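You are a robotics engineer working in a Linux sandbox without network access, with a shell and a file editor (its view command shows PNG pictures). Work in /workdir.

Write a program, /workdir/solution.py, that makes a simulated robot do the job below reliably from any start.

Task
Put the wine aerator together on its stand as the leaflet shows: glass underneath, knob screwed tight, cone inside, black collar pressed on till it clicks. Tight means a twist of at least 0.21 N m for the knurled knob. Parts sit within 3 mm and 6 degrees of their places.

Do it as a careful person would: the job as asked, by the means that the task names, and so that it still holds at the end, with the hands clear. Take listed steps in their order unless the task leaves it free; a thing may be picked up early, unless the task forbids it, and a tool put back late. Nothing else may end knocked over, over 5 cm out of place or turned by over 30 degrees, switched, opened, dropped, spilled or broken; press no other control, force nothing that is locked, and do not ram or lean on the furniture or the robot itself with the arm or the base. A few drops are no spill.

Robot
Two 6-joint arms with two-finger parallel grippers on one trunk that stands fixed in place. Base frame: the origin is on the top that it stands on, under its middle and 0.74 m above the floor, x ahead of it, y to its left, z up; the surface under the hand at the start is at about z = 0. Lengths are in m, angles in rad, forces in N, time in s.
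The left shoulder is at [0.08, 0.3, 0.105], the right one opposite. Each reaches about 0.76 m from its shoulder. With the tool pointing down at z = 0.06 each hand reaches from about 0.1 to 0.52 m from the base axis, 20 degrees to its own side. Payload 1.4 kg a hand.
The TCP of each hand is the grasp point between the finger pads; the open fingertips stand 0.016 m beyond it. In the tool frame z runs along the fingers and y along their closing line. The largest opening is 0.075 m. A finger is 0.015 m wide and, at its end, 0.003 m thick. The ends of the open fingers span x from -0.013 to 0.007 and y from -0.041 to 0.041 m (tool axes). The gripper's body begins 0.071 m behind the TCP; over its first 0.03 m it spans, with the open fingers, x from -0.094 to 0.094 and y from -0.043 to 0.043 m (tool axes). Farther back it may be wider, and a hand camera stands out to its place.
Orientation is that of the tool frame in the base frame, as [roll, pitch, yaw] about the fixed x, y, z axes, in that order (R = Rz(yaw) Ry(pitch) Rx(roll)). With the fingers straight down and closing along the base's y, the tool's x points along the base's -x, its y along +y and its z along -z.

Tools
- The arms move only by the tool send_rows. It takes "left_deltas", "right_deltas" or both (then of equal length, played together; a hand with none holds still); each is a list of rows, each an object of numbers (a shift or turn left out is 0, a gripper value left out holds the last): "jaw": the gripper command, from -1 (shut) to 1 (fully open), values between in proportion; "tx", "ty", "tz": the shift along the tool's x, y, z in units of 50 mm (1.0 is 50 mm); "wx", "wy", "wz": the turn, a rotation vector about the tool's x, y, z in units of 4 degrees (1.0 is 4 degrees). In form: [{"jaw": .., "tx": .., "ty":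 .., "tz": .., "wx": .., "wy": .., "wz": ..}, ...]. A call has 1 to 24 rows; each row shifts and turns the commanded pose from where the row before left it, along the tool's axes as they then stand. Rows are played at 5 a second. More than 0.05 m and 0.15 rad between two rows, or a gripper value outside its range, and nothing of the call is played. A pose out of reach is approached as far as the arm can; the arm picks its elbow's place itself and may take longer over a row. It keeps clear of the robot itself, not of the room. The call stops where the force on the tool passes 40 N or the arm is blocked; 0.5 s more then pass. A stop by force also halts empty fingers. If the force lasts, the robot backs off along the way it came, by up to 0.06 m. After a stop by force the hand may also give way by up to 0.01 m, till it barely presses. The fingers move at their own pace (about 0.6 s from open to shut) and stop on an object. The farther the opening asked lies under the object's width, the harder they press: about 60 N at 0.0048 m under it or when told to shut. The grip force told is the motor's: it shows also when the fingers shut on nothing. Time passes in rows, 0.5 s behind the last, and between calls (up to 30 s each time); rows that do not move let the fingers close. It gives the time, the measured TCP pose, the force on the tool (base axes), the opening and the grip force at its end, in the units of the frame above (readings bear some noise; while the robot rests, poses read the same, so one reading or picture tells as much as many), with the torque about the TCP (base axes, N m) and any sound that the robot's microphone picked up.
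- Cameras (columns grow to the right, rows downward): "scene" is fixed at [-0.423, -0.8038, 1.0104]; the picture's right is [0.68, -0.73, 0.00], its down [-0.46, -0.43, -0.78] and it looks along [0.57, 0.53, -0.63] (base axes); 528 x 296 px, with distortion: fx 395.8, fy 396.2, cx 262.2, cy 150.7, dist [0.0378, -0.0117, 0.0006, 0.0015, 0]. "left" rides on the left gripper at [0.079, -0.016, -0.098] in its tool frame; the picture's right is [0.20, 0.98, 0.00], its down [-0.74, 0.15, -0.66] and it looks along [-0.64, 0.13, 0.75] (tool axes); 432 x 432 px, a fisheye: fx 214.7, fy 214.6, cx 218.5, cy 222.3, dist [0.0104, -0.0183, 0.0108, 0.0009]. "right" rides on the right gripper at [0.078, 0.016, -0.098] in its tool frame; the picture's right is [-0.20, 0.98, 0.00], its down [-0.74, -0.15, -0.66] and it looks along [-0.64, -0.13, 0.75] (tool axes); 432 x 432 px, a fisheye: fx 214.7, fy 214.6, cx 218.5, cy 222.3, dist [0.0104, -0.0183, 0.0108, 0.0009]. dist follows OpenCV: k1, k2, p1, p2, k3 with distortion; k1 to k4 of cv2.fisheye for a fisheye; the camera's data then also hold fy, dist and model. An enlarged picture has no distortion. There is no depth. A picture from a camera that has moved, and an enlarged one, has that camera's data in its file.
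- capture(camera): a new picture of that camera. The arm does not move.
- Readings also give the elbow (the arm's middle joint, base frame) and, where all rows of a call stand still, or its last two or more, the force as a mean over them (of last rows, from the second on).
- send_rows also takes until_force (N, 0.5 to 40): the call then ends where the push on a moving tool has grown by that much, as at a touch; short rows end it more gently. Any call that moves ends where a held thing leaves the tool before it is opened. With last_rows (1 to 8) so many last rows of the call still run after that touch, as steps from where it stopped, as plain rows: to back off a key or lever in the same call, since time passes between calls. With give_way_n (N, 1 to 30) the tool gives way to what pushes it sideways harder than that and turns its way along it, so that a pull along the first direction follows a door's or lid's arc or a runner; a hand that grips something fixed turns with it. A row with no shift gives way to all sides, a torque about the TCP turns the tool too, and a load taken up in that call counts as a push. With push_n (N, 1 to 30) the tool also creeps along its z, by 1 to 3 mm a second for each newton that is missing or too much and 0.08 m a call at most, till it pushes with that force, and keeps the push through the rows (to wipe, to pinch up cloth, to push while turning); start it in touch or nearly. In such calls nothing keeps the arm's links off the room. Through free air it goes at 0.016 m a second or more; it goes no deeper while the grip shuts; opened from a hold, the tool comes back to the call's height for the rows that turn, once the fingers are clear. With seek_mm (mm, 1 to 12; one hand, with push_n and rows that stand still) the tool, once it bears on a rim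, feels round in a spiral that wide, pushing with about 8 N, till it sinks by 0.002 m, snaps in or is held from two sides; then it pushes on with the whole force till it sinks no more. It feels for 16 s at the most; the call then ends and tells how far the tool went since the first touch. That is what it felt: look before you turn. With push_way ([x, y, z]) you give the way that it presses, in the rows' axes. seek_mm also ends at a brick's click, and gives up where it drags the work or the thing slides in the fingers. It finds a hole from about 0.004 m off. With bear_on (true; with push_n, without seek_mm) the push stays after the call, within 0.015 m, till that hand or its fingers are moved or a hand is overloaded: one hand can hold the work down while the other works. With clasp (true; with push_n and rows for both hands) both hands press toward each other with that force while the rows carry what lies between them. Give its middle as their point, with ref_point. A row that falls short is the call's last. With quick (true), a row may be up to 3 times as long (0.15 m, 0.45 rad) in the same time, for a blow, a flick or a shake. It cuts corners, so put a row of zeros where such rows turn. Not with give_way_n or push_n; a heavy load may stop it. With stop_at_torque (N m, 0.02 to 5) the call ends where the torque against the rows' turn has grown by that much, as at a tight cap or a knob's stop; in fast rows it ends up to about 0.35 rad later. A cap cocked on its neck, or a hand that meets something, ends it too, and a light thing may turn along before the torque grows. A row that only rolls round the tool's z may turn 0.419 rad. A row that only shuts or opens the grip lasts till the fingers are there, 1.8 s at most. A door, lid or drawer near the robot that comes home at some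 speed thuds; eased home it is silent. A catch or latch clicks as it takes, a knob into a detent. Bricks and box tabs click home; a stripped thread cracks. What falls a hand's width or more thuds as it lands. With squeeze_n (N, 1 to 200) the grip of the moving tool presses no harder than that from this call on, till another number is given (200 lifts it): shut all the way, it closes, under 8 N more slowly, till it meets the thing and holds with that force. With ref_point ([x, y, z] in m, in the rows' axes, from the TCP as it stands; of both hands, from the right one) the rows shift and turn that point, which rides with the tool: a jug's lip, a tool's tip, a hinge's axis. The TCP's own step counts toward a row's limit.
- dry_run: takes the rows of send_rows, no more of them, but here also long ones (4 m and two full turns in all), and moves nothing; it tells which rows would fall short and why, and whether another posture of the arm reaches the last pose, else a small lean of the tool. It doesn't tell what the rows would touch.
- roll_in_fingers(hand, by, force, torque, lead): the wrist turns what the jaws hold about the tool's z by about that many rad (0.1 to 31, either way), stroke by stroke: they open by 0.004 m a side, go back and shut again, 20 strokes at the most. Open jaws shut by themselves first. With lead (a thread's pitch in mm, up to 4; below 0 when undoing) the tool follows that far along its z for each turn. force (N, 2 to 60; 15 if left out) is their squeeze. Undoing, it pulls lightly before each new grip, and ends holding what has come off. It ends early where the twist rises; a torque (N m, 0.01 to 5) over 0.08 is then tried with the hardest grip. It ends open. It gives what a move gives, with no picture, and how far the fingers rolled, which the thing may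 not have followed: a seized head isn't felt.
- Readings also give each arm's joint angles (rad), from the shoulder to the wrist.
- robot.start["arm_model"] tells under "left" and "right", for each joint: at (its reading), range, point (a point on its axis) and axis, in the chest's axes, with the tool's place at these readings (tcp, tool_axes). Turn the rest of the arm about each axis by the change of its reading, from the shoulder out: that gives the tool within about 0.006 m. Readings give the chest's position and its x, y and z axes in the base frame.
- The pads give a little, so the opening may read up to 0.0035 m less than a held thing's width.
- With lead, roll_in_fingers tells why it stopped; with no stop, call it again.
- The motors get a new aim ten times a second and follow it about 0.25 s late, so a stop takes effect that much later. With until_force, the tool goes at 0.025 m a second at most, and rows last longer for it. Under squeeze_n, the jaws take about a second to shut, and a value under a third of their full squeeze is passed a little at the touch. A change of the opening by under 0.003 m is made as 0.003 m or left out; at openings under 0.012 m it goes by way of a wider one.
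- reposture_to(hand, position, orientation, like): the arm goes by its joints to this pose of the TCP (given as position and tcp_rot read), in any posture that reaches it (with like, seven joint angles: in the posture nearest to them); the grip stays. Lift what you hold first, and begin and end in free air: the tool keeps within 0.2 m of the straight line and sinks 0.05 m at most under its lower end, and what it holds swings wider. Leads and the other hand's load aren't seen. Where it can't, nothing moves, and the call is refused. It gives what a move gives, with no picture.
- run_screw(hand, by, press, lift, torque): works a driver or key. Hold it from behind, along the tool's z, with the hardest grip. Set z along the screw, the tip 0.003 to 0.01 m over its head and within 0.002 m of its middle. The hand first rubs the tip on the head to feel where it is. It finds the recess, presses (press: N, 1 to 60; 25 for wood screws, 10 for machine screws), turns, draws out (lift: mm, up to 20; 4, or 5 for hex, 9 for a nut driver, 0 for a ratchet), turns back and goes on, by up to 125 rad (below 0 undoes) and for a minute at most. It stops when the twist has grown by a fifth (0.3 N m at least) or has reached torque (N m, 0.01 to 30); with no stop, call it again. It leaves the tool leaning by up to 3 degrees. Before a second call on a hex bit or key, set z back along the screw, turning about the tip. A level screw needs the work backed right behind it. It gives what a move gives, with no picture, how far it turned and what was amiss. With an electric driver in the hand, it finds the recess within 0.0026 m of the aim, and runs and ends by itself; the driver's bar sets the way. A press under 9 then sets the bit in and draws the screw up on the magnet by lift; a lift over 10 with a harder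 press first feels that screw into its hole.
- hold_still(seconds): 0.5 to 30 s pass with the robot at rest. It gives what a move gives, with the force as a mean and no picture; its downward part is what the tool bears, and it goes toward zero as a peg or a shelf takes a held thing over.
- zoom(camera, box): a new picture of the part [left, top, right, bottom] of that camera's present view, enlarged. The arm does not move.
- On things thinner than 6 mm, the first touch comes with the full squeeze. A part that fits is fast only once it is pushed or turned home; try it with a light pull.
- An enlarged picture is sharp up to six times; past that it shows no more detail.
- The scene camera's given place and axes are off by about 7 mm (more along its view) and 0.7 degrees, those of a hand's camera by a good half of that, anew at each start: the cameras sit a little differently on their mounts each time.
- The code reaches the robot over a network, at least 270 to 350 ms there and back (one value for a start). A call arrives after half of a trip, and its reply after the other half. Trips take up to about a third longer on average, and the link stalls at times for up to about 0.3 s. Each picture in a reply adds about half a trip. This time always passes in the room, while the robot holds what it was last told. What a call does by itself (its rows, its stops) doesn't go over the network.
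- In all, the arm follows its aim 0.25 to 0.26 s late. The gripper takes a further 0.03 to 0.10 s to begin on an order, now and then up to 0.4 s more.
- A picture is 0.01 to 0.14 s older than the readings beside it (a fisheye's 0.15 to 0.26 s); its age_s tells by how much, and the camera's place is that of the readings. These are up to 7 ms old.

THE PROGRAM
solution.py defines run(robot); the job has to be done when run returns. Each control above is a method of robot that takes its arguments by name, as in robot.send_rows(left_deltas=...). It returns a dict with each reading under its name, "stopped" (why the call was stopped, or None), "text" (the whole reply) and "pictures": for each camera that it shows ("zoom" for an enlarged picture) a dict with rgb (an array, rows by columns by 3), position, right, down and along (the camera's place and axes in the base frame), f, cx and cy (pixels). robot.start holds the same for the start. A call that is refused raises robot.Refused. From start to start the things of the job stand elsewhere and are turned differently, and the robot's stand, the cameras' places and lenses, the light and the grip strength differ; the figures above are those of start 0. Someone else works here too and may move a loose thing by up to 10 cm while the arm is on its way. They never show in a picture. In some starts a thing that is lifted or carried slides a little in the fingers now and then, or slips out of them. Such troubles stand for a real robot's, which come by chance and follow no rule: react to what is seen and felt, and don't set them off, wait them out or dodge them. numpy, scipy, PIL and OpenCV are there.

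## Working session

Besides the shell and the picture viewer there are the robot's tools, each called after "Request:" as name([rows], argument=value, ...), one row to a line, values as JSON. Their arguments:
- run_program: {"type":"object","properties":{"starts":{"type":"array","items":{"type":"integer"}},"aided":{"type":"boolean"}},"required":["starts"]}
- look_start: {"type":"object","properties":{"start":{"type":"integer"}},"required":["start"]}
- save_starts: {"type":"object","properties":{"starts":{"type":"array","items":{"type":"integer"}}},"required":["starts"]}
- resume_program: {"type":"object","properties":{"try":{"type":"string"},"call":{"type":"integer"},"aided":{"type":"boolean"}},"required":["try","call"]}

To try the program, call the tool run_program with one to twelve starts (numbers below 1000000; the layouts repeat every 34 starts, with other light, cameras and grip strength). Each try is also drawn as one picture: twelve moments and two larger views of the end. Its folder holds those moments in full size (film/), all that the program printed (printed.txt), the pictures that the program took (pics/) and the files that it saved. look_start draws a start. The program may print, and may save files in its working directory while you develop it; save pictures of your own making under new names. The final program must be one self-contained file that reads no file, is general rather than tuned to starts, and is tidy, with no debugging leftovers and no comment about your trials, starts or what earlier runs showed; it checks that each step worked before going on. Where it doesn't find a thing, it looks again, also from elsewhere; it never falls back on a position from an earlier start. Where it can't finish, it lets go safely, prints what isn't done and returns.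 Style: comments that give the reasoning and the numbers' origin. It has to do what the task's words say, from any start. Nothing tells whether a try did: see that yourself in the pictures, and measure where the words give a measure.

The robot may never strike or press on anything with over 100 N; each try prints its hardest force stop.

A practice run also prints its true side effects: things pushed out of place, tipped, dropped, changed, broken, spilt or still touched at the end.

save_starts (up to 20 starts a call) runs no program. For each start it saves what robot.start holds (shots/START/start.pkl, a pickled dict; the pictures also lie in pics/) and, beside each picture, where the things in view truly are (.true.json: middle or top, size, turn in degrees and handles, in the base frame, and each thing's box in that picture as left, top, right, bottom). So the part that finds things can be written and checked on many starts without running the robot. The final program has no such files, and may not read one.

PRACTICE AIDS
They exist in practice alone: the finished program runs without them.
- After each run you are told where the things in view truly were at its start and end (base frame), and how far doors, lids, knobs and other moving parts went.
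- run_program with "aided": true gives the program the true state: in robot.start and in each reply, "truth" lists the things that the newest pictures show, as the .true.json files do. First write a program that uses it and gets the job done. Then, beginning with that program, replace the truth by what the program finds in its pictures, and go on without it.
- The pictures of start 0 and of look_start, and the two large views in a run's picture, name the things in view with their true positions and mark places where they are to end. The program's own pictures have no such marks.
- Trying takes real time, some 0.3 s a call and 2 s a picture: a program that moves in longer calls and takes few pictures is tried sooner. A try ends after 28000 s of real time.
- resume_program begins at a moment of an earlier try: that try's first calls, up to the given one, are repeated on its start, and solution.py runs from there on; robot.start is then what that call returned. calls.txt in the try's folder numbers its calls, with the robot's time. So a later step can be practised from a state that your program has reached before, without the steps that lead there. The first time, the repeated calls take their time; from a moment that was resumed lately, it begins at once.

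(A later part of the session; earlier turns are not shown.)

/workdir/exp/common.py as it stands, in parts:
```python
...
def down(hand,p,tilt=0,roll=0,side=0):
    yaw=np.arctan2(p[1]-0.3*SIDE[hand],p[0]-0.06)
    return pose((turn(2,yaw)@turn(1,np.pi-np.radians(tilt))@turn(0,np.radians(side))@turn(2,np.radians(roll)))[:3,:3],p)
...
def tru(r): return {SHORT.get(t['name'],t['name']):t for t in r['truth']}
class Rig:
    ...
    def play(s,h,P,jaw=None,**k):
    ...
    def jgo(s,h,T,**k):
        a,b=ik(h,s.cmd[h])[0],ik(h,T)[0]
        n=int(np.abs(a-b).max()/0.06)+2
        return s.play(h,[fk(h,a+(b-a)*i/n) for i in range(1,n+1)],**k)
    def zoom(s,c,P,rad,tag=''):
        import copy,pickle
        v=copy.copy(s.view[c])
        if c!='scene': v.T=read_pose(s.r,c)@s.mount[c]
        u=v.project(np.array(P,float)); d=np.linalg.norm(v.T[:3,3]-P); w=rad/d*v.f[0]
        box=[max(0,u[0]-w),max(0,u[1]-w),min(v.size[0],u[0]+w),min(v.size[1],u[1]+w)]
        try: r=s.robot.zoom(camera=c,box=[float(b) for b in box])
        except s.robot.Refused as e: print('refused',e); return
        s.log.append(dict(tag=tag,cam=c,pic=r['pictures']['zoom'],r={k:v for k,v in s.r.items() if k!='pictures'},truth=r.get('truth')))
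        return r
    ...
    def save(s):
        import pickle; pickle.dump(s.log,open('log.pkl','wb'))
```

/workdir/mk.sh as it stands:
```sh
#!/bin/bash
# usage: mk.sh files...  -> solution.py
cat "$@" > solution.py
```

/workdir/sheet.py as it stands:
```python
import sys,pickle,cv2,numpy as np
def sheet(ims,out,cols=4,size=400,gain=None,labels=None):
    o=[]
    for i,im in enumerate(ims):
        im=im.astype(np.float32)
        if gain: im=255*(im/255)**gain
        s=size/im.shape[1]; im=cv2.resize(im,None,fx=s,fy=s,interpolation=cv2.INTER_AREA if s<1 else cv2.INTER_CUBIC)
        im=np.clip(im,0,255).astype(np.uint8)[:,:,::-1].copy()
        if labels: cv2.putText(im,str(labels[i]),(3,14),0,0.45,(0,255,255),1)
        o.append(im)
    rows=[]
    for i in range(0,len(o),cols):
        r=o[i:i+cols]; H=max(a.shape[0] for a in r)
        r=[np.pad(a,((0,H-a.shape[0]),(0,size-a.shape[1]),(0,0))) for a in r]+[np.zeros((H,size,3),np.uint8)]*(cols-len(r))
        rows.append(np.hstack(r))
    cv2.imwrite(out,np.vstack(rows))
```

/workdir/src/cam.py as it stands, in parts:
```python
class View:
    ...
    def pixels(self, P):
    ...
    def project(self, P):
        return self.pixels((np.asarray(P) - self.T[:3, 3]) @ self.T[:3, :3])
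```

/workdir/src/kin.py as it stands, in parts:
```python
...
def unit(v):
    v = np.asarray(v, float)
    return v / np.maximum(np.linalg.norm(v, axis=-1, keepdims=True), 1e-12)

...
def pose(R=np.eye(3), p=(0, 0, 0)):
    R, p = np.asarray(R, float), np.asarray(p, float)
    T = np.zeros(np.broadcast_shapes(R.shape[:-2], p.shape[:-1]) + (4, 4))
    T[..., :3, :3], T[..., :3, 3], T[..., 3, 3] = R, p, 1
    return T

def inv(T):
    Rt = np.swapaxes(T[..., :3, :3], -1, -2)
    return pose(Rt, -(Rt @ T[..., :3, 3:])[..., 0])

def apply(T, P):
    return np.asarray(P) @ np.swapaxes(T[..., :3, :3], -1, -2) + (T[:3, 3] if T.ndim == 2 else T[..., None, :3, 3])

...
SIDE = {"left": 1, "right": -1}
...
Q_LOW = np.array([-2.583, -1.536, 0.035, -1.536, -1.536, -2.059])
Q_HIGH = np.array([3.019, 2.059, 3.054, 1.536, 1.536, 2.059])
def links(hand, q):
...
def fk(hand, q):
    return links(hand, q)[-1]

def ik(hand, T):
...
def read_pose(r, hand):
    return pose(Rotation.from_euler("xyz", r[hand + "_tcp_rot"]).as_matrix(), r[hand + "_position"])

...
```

View /workdir/tmp/a.png

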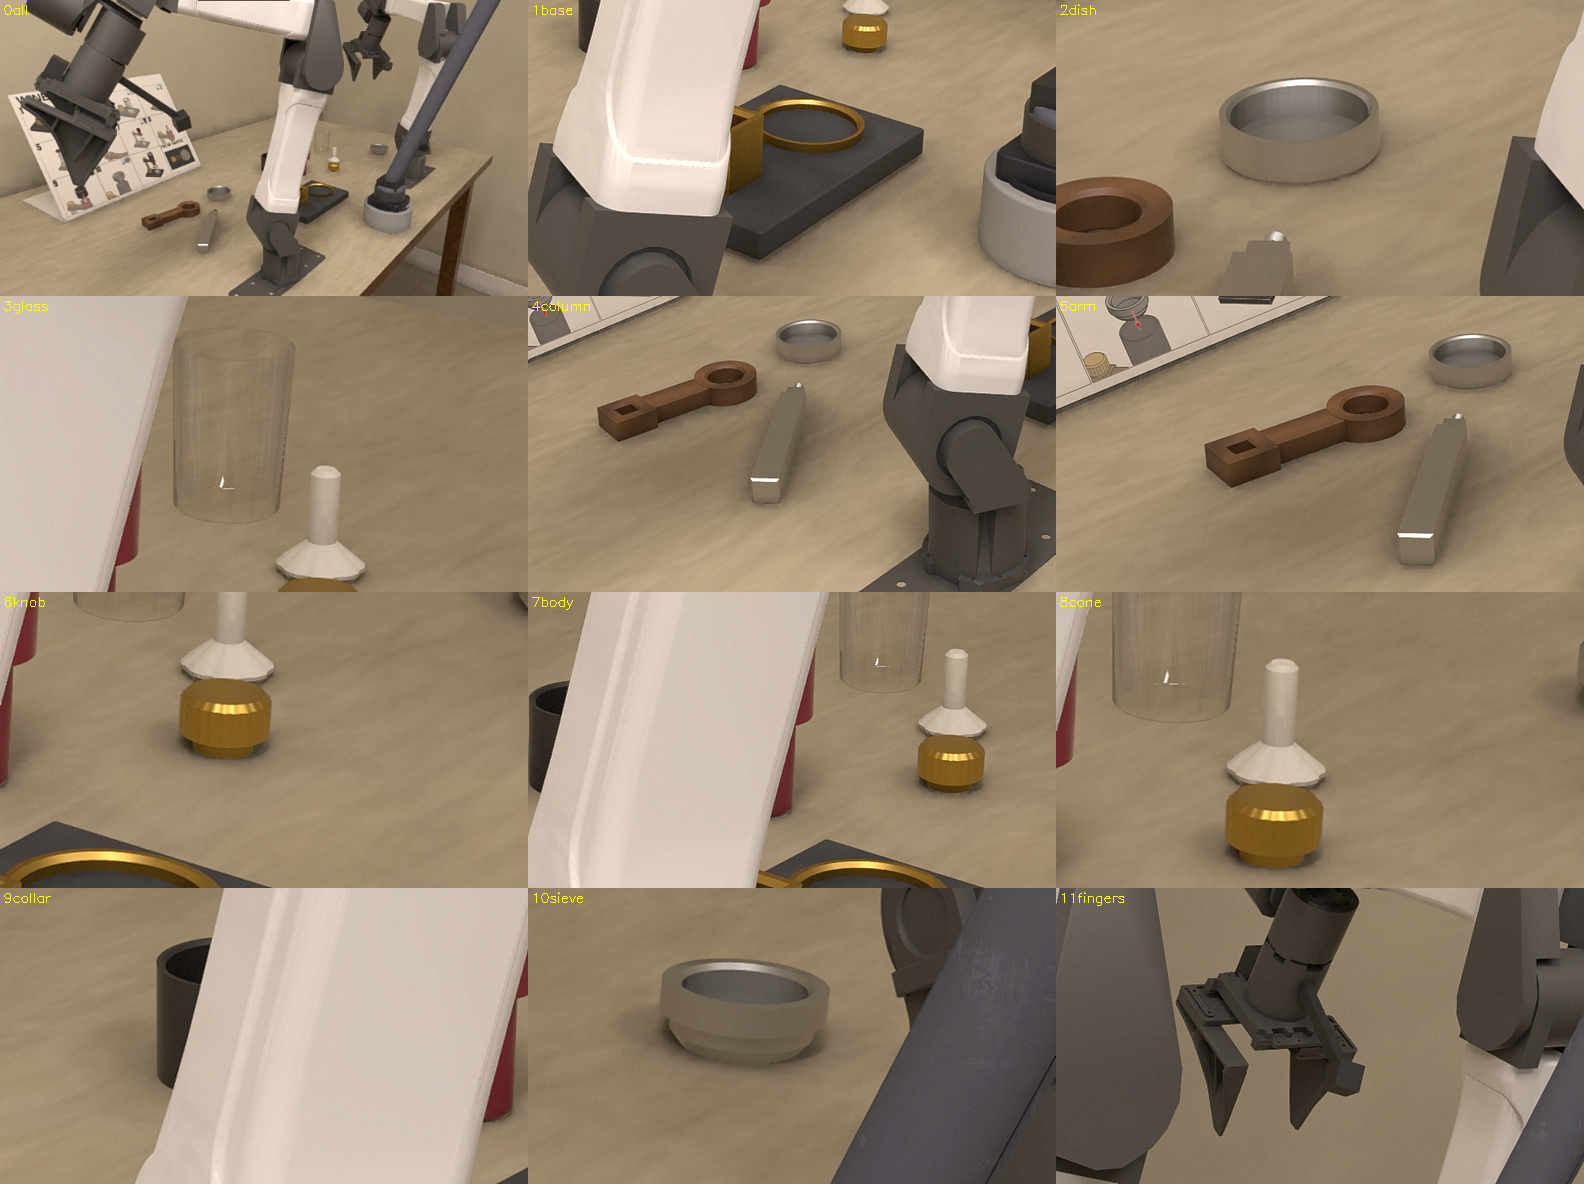

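```bash
cd /workdir; python3 - <<'E'
s=open('exp/common.py').read()
a=s.index("        u=v.project(np.array(P,float))"); b=s.index("        try: r=s.robot.zoom")
s=s[:a]+'''        c3=(inv(v.T)@np.r_[P,1])[:3]; w=rad/c3[2]*np.linalg.norm(c3)/c3[2]; x,y=c3[:2]/c3[2]; t=np.linspace(-w,w,9); o=np.ones(9)
        e=[v.pixels(np.stack(k,-1)) for k in ((o*(x-w),y+t,o),(x+t,o*(y-w),o),(o*(x+w),y+t,o),(x+t,o*(y+w),o))]
        box=[max(0,e[0][:,0].max()),max(0,e[1][:,1].max()),min(v.size[0],e[2][:,0].min()),min(v.size[1],e[3][:,1].min())]
'''+s[b:]
open('exp/common.py','w').write(s)
E
cat > exp/e4.py <<'E'
def run(robot):
    g=Rig(robot); T=tru(robot.start)
    for h in SIDE: g.jgo(h,down(h,(.3,.3*SIDE[h],.22),30))
    c=np.array(T['base']['centre']); rng=np.random.default_rng(0)
    for h in SIDE:
        N=200000
        q=rng.uniform(Q_LOW,Q_HIGH,(N,6)); q[:,0]=-SIDE[h]*(np.arctan2(c[1]-.3*SIDE[h],c[0]-.06)+rng.uniform(-.7,.7,N)); q[:,4]*=0.5
        q[:,3]=np.pi-q[:,1]-q[:,2]-rng.uniform(-0.3,0.9,N)
        F=fk(h,q); C=F@g.mount[h]; d=(inv(C)@np.r_[c,1])[:,:3]; dist=np.linalg.norm(d,axis=1)
        ang=np.arccos(unit(d)@unit([0,-0.4,1]))
        ok=(ik(h,F)[1]>0.1)&(F[:,2,3]>0.12)&(C[:,2,3]>0.13)&(ang<0.2)&(F[:,0,3]<0.45)&(F[:,0,3]>0.15)&(dist<0.36)&(dist>0.2)
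        I=list(np.nonzero(ok)[0][:14]); print(len(I))
        while I:
            qq=ik(h,g.cmd[h])[0]; i=min(I,key=lambda i:abs(q[i]-qq).sum()); I.remove(i)
            g.jgo(h,F[i]); g.zoom(h,c,0.1,'base')
        g.jgo(h,down(h,(.3,.3*SIDE[h],.22),30))
    g.zoom('scene',c,0.1,'base')
    g.save()
E
./mk.sh src/kin.py src/cam.py exp/common.py exp/e4.py
```

```text
(no output)
```

Request:
run_program(starts=[27,21,5,28], aided=true)

```text
start 27: the program ran to its end; ended at 147 s after 66 calls; force stops 0; side effects: none; picture: runs/010_start27/film.png
truly, at the start (base frame, m): slate base middle [0.308, 0.001, 0.03], turned 52.0 degrees; drip dish middle [0.416, 0.262, 0.009], turned -53.0 degrees; small tasting glass middle [0.447, -0.255, 0.037], turned 16.0 degrees; square column middle [0.258, 0.233, 0.01], turned 87.0 degrees; wooden arm middle [0.326, 0.249, 0.008], turned -93.0 degrees; aerator body middle [0.124, -0.085, 0.043], turned 115.0 degrees; spreader cone middle [0.443, -0.179, 0.023], turned -122.0 degrees; sediment sieve middle [0.234, -0.374, 0.012], turned -33.0 degrees; knurled knob middle [0.156, 0.211, 0.011], turned 92.0 degrees; pouring collar middle [0.231, -0.197, 0.022], turned 49.0 degrees; wine aerator leaflet middle [0.632, 0.214, 0.133], turned -99.0 degrees
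truly, at the end (base frame, m): slate base middle [0.308, 0.001, 0.03], turned 52.0 degrees; drip dish middle [0.416, 0.262, 0.009], turned -53.0 degrees; small tasting glass middle [0.447, -0.255, 0.037], turned 16.0 degrees; square column middle [0.258, 0.233, 0.01], turned 87.0 degrees; wooden arm middle [0.326, 0.249, 0.008], turned -93.0 degrees; aerator body middle [0.124, -0.085, 0.043], turned 115.0 degrees; spreader cone middle [0.443, -0.179, 0.023], turned -122.0 degrees; sediment sieve middle [0.234, -0.374, 0.012], turned -33.0 degrees; knurled knob middle [0.156, 0.211, 0.011], turned 92.0 degrees; pouring collar middle [0.231, -0.197, 0.022], turned 49.0 degrees; wine aerator leaflet middle [0.632, 0.214, 0.133], turned -99.0 degrees
14
14

start 21: the program ran to its end; ended at 144 s after 64 calls; force stops 0; side effects: none; picture: runs/010_start21/film.png
truly, at the start (base frame, m): slate base middle [0.301, 0.012, 0.03], turned 81.0 degrees; drip dish middle [0.14, 0.145, 0.009], turned 150.0 degrees; small tasting glass middle [0.432, -0.068, 0.037], turned 92.0 degrees; square column middle [0.243, 0.278, 0.01], turned 82.0 degrees; wooden arm middle [0.391, 0.209, 0.008], turned -84.0 degrees; aerator body middle [0.149, -0.135, 0.043], turned -98.0 degrees; spreader cone middle [0.537, -0.168, 0.023], turned 68.0 degrees; sediment sieve middle [0.382, -0.352, 0.012], turned -35.0 degrees; knurled knob middle [0.149, -0.036, 0.011], turned -152.0 degrees; pouring collar middle [0.204, -0.358, 0.022], turned -10.0 degrees; wine aerator leaflet middle [0.592, 0.33, 0.133], turned -74.0 degrees
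truly, at the end (base frame, m): slate base middle [0.301, 0.012, 0.03], turned 81.0 degrees; drip dish middle [0.14, 0.145, 0.009], turned 150.0 degrees; small tasting glass middle [0.432, -0.068, 0.037], turned 92.0 degrees; square column middle [0.243, 0.278, 0.01], turned 82.0 degrees; wooden arm middle [0.391, 0.209, 0.008], turned -84.0 degrees; aerator body middle [0.149, -0.135, 0.043], turned -98.0 degrees; spreader cone middle [0.537, -0.168, 0.023], turned 68.0 degrees; sediment sieve middle [0.382, -0.352, 0.012], turned -35.0 degrees; knurled knob middle [0.149, -0.036, 0.011], turned -152.0 degrees; pouring collar middle [0.204, -0.358, 0.022], turned -10.0 degrees; wine aerator leaflet middle [0.592, 0.33, 0.133], turned -74.0 degrees
14
14

start 5: the program ran to its end; ended at 136 s after 64 calls; force stops 0; side effects: none; picture: runs/010_start5/film.png
truly, at the start (base frame, m): slate base middle [0.319, -0.006, 0.03], turned -1.0 degrees; drip dish middle [0.372, 0.372, 0.009], turned 138.0 degrees; small tasting glass middle [0.434, -0.308, 0.037], turned -79.0 degrees; square column middle [0.256, 0.236, 0.01], turned 87.0 degrees; wooden arm middle [0.066, 0.14, 0.008], turned -177.0 degrees; aerator body middle [0.271, -0.14, 0.043], turned -12.0 degrees; spreader cone middle [0.394, -0.392, 0.023], turned 148.0 degrees; sediment sieve middle [0.2, -0.238, 0.012], turned -145.0 degrees; knurled knob middle [0.131, 0.012, 0.011], turned -49.0 degrees; pouring collar middle [0.359, -0.126, 0.022], turned -87.0 degrees; wine aerator leaflet middle [0.581, 0.33, 0.133], turned -84.0 degrees
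truly, at the end (base frame, m): slate base middle [0.319, -0.006, 0.03], turned -1.0 degrees; drip dish middle [0.372, 0.372, 0.009], turned 138.0 degrees; small tasting glass middle [0.434, -0.308, 0.037], turned -79.0 degrees; square column middle [0.256, 0.236, 0.01], turned 87.0 degrees; wooden arm middle [0.066, 0.14, 0.008], turned -177.0 degrees; aerator body middle [0.271, -0.14, 0.043], turned -12.0 degrees; spreader cone middle [0.394, -0.392, 0.023], turned 148.0 degrees; sediment sieve middle [0.2, -0.238, 0.012], turned -145.0 degrees; knurled knob middle [0.131, 0.012, 0.011], turned -49.0 degrees; pouring collar middle [0.359, -0.126, 0.022], turned -87.0 degrees; wine aerator leaflet middle [0.581, 0.33, 0.133], turned -84.0 degrees
14
14

start 28: the program ran to its end; ended at 150 s after 66 calls; force stops 0; side effects: none; picture: runs/010_start28/film.png
truly, at the start (base frame, m): slate base middle [0.362, 0.028, 0.03], turned -68.0 degrees; drip dish middle [0.19, 0.147, 0.009], turned -47.0 degrees; small tasting glass middle [0.18, -0.438, 0.037], turned 60.0 degrees; square column middle [0.314, 0.246, 0.01], turned 71.0 degrees; wooden arm middle [0.421, 0.303, 0.008], turned 72.0 degrees; aerator body middle [0.393, -0.257, 0.043], turned 165.0 degrees; spreader cone middle [0.489, -0.156, 0.023], turned 64.0 degrees; sediment sieve middle [0.205, -0.312, 0.012], turned -83.0 degrees; knurled knob middle [0.176, -0.039, 0.011], turned 99.0 degrees; pouring collar middle [0.249, -0.217, 0.022], turned -96.0 degrees; wine aerator leaflet middle [0.622, 0.249, 0.133], turned -93.0 degrees
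truly, at the end (base frame, m): slate base middle [0.362, 0.028, 0.03], turned -68.0 degrees; drip dish middle [0.19, 0.147, 0.009], turned -47.0 degrees; small tasting glass middle [0.18, -0.438, 0.037], turned 60.0 degrees; square column middle [0.314, 0.246, 0.01], turned 71.0 degrees; wooden arm middle [0.421, 0.303, 0.008], turned 72.0 degrees; aerator body middle [0.393, -0.257, 0.043], turned 165.0 degrees; spreader cone middle [0.489, -0.156, 0.023], turned 64.0 degrees; sediment sieve middle [0.205, -0.312, 0.012], turned -83.0 degrees; knurled knob middle [0.176, -0.039, 0.011], turned 99.0 degrees; pouring collar middle [0.249, -0.217, 0.022], turned -96.0 degrees; wine aerator leaflet middle [0.622, 0.249, 0.133], turned -93.0 degrees
14
14
```

```bash
cd /workdir; cat > exp/e5.py <<'E'
def run(robot):
    g=Rig(robot)
    for h in SIDE: g.jgo(h,down(h,(.3,.3*SIDE[h],.22),30))
    # show the right hand to the fixed camera from three sides
    eye=g.view['scene'].T[:3,3]; rng=np.random.default_rng(0); h='left'
    N=400000
    q=rng.uniform(Q_LOW,Q_HIGH,(N,6)); q[:,0]=rng.uniform(-1.5,-0.5,N); F=fk(h,q); C=F@g.mount[h]
    d=unit((inv(F)@np.r_[eye,1])[:,:3]+[0,0,.08])
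    ok=(ik(h,F)[1]>0.1)&(F[:,2,3]>0.2)&(F[:,2,3]<0.32)&(C[:,2,3]>0.15)&(F[:,0,3]<0.4)&(F[:,0,3]>0.15)&(np.hypot(F[:,0,3]-.06,F[:,1,3]-.3)>0.25)&(links(h,q)[3][:,2,3]>0.2)
    u=g.view['scene'].project(F[:,:3,3]-0.08*F[:,:3,2]); ok&=(u[:,0]>70)&(u[:,1]>70)&(u[:,1]<226)
    for a in ([0,1,0],[1,0,0],[-1,0,0],[0,0,1]):
        s=np.where(ok,d@a,-9); i=s.argmax(); print(a,s[i],F[i,:3,3])
        g.jgo(h,F[i])
        for jaw in (1,-1):
            g.play(h,[g.cmd[h]]*5,jaw=jaw)
            g.zoom('scene',(g.cmd[h]@[0,0,-.07,1])[:3],0.115,'hand')
            g.zoom('scene',(g.cmd[h]@[0,0,-.02,1])[:3],0.055,'tips')
    g.save()
E
./mk.sh src/kin.py src/cam.py exp/common.py exp/e5.py
```

```text
(no output)
```

Request:
run_program(starts=[3])

```text
start 3: the program ran to its end; ended at 71 s after 35 calls; force stops 0; side effects: none; picture: runs/011_start3/film.png
truly, at the start (base frame, m): slate base middle [0.175, 0.039, 0.03], turned -90.0 degrees; drip dish middle [0.371, 0.154, 0.009], turned -173.0 degrees; small tasting glass middle [0.36, -0.301, 0.037], turned -81.0 degrees; square column middle [0.261, 0.284, 0.01], turned 128.0 degrees; wooden arm middle [0.37, 0.297, 0.008], turned -98.0 degrees; aerator body middle [0.3, -0.102, 0.043], turned -141.0 degrees; spreader cone middle [0.286, -0.257, 0.023], turned 11.0 degrees; sediment sieve middle [0.214, -0.418, 0.012], turned 107.0 degrees; knurled knob middle [0.246, -0.188, 0.011], turned -121.0 degrees; pouring collar middle [0.39, -0.073, 0.022], turned 154.0 degrees; wine aerator leaflet middle [0.642, 0.263, 0.133], turned -85.0 degrees
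truly, at the end (base frame, m): slate base middle [0.175, 0.039, 0.03], turned -90.0 degrees; drip dish middle [0.371, 0.154, 0.009], turned -173.0 degrees; small tasting glass middle [0.36, -0.301, 0.037], turned -81.0 degrees; square column middle [0.261, 0.284, 0.01], turned 128.0 degrees; wooden arm middle [0.37, 0.297, 0.008], turned -98.0 degrees; aerator body middle [0.3, -0.102, 0.043], turned -141.0 degrees; spreader cone middle [0.286, -0.257, 0.023], turned 11.0 degrees; sediment sieve middle [0.214, -0.418, 0.012], turned 107.0 degrees; knurled knob middle [0.246, -0.188, 0.011], turned -121.0 degrees; pouring collar middle [0.39, -0.073, 0.022], turned 154.0 degrees
[0, 1, 0] 0.9999548441852041 [0.1868 0.5976 0.3012]
[1, 0, 0] 0.9992496523080115 [0.2443 0.6121 0.3019]
[-1, 0, 0] 0.9998744253034997 [0.2764 0.5365 0.304 ]
[0, 0, 1] 0.8535022996018773 [0.1524 0.606  0.3165]
```

```bash
cd /workdir; python3 -c "
from sheet import *
L=pickle.load(open('runs/011_start3/log.pkl','rb'))
K=pickle.load(open('runs/009_start3/log.pkl','rb'))
K=[k for k in K if k['tag']=='fingerzoom']
sheet([L[i]['pic']['rgb'] for i in (0,1,2,4,5,6,8,12,13)]+[K[i]['pic']['rgb'] for i in (1,3,5)],'tmp/a.png',3,528,0.55)
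"
```

```text
(no output)
```

View /workdir/tmp/a.png

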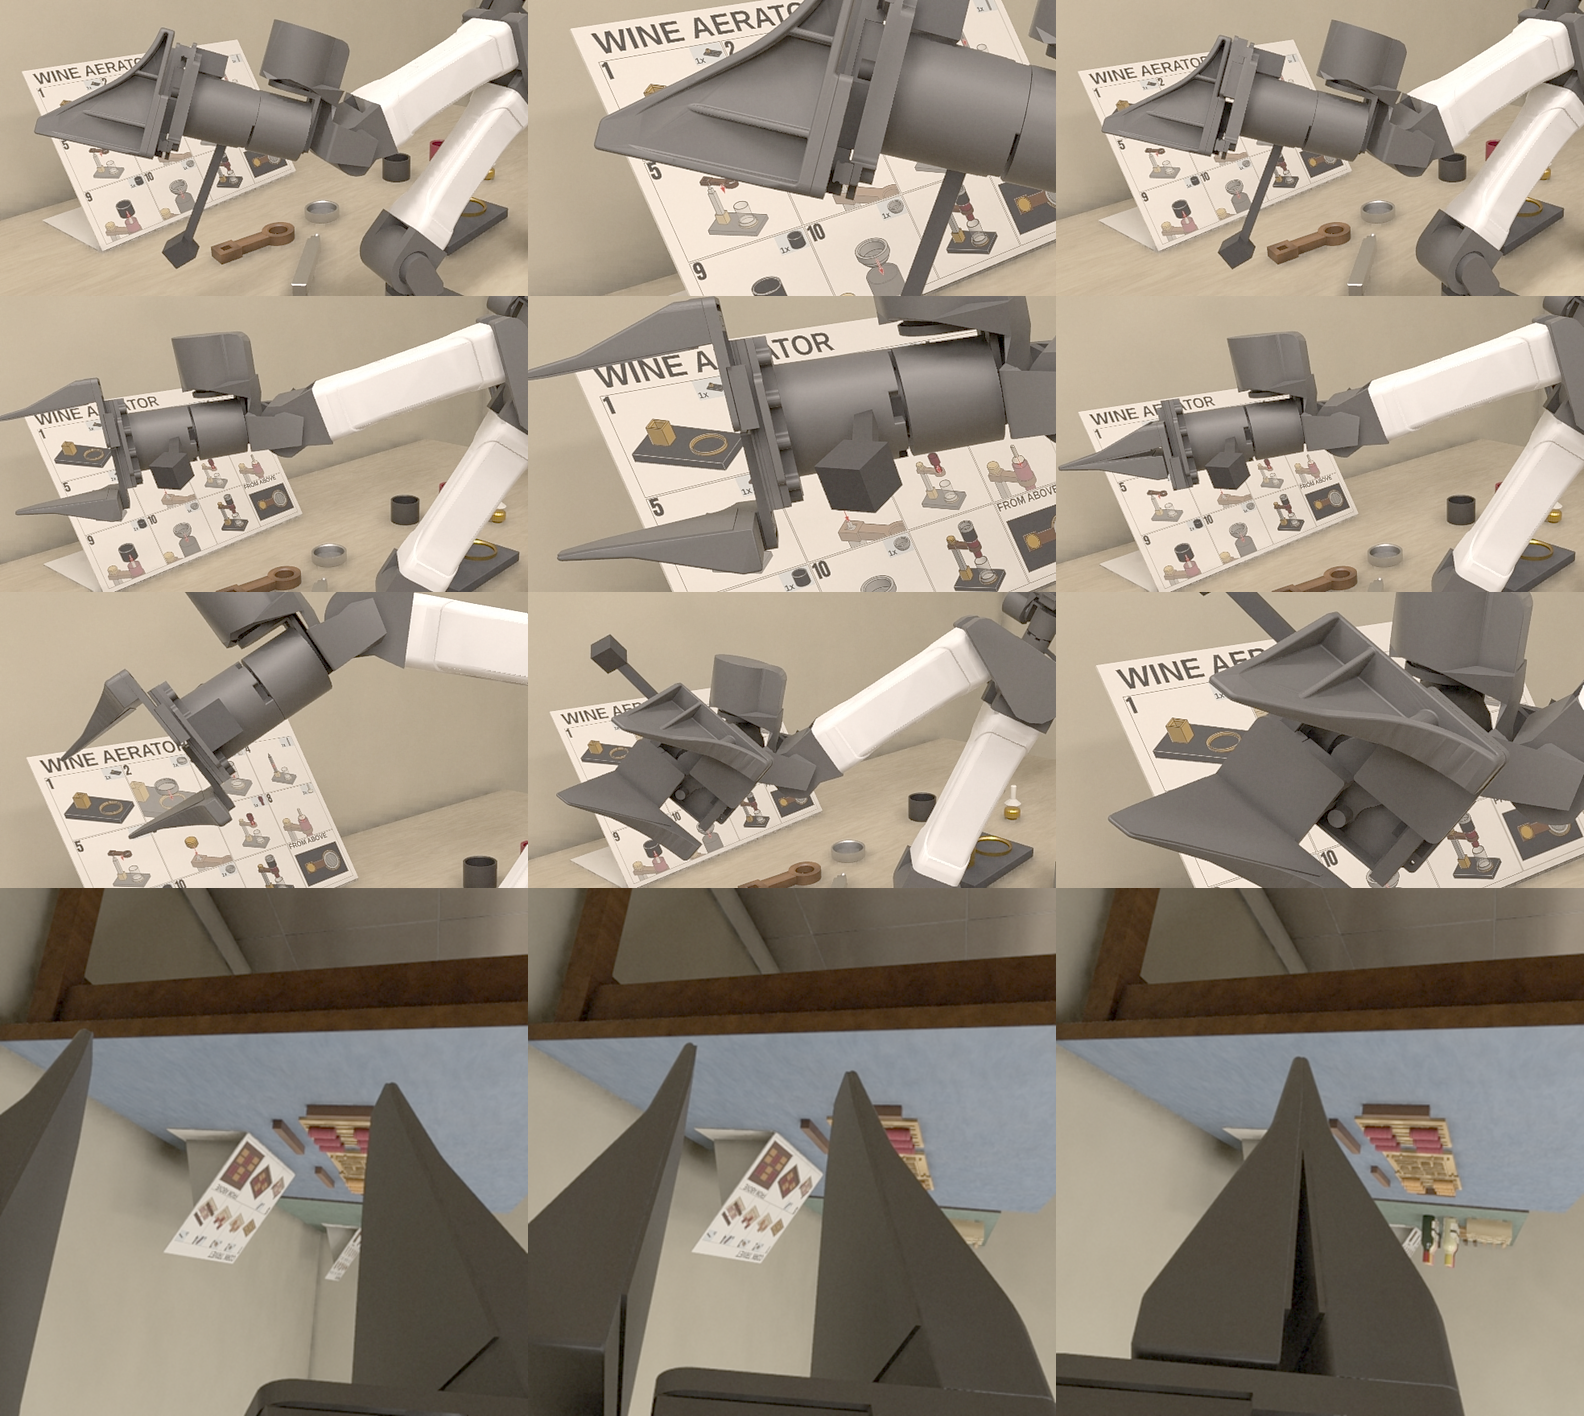

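```bash
cd /workdir; cat > dev.py <<'E'
import sys,pickle,os
from sheet import sheet
def load(*names):
    for n in names: exec(compile(open(f'/workdir/{n}.py').read(),f'/workdir/{n}.py','exec'),globals())
load('src/kin','src/cam','exp/common')
def rect(v,T,xr,yr,ppm=5,grid=10,gamma=0.7):
    """picture of the plane z=0 of frame T, x right, y up, in mm"""
    xs=np.arange(xr[0],xr[1],1/ppm); ys=np.arange(yr[1],yr[0],-1/ppm)
    X,Y=np.meshgrid(xs,ys); u=v.project(apply(T,np.stack([X,Y,0*X],-1).reshape(-1,3)/1000)).reshape(X.shape+(2,)).astype(np.float32)
    im=cv2.remap(v.rgb,u[...,0],u[...,1],cv2.INTER_CUBIC); im=(255*(im/255)**gamma).astype(np.uint8); o=im.copy()
    for x in range(int(np.ceil(xr[0]/grid))*grid,int(xr[1]),grid):
        c=int(round((x-xr[0])*ppm)); o[:,c]=(0,255,255); cv2.putText(im,str(x),(c+2,12),0,0.4,(0,0,255),1); cv2.putText(o,str(x),(c+2,12),0,0.4,(0,0,255),1)
    for y in range(int(np.ceil(yr[0]/grid+1e-6))*grid,int(yr[1]),grid):
        c=int(round((yr[1]-y)*ppm)); o[c]=(0,255,255); cv2.putText(im,str(y),(0,c-2),0,0.4,(0,0,255),1); cv2.putText(o,str(y),(0,c-2),0,0.4,(0,0,255),1)
    return cv2.addWeighted(im,0.7,o,0.3,0)
E
cat > t.py <<'E'
from dev import *
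L=pickle.load(open('runs/011_start3/log.pkl','rb'))
ims=[]
for i,M in ((0,pose(np.array([[0,0,1],[1,0,0],[0,1,0]]).T,(0,.04,0))),(2,pose(np.array([[0,0,1],[1,0,0],[0,1,0]]).T)),(4,pose(np.array([[0,0,1],[0,1,0],[-1,0,0]]).T)),(6,pose(np.array([[0,0,1],[0,1,0],[-1,0,0]]).T))):
    l=L[i]; T=read_pose(l['r'],'left'); print(l['r']['left_gripper_width'])
    ims.append(rect(View(l['pic']),T@M,(-200,40),(-110,100) if i<4 else (-80,80),3.3,gamma=0.55))
sheet(ims,'tmp/a.png',2,792)
E
python3 t.py
```

```text
0.075
0.0
0.075
0.0
```

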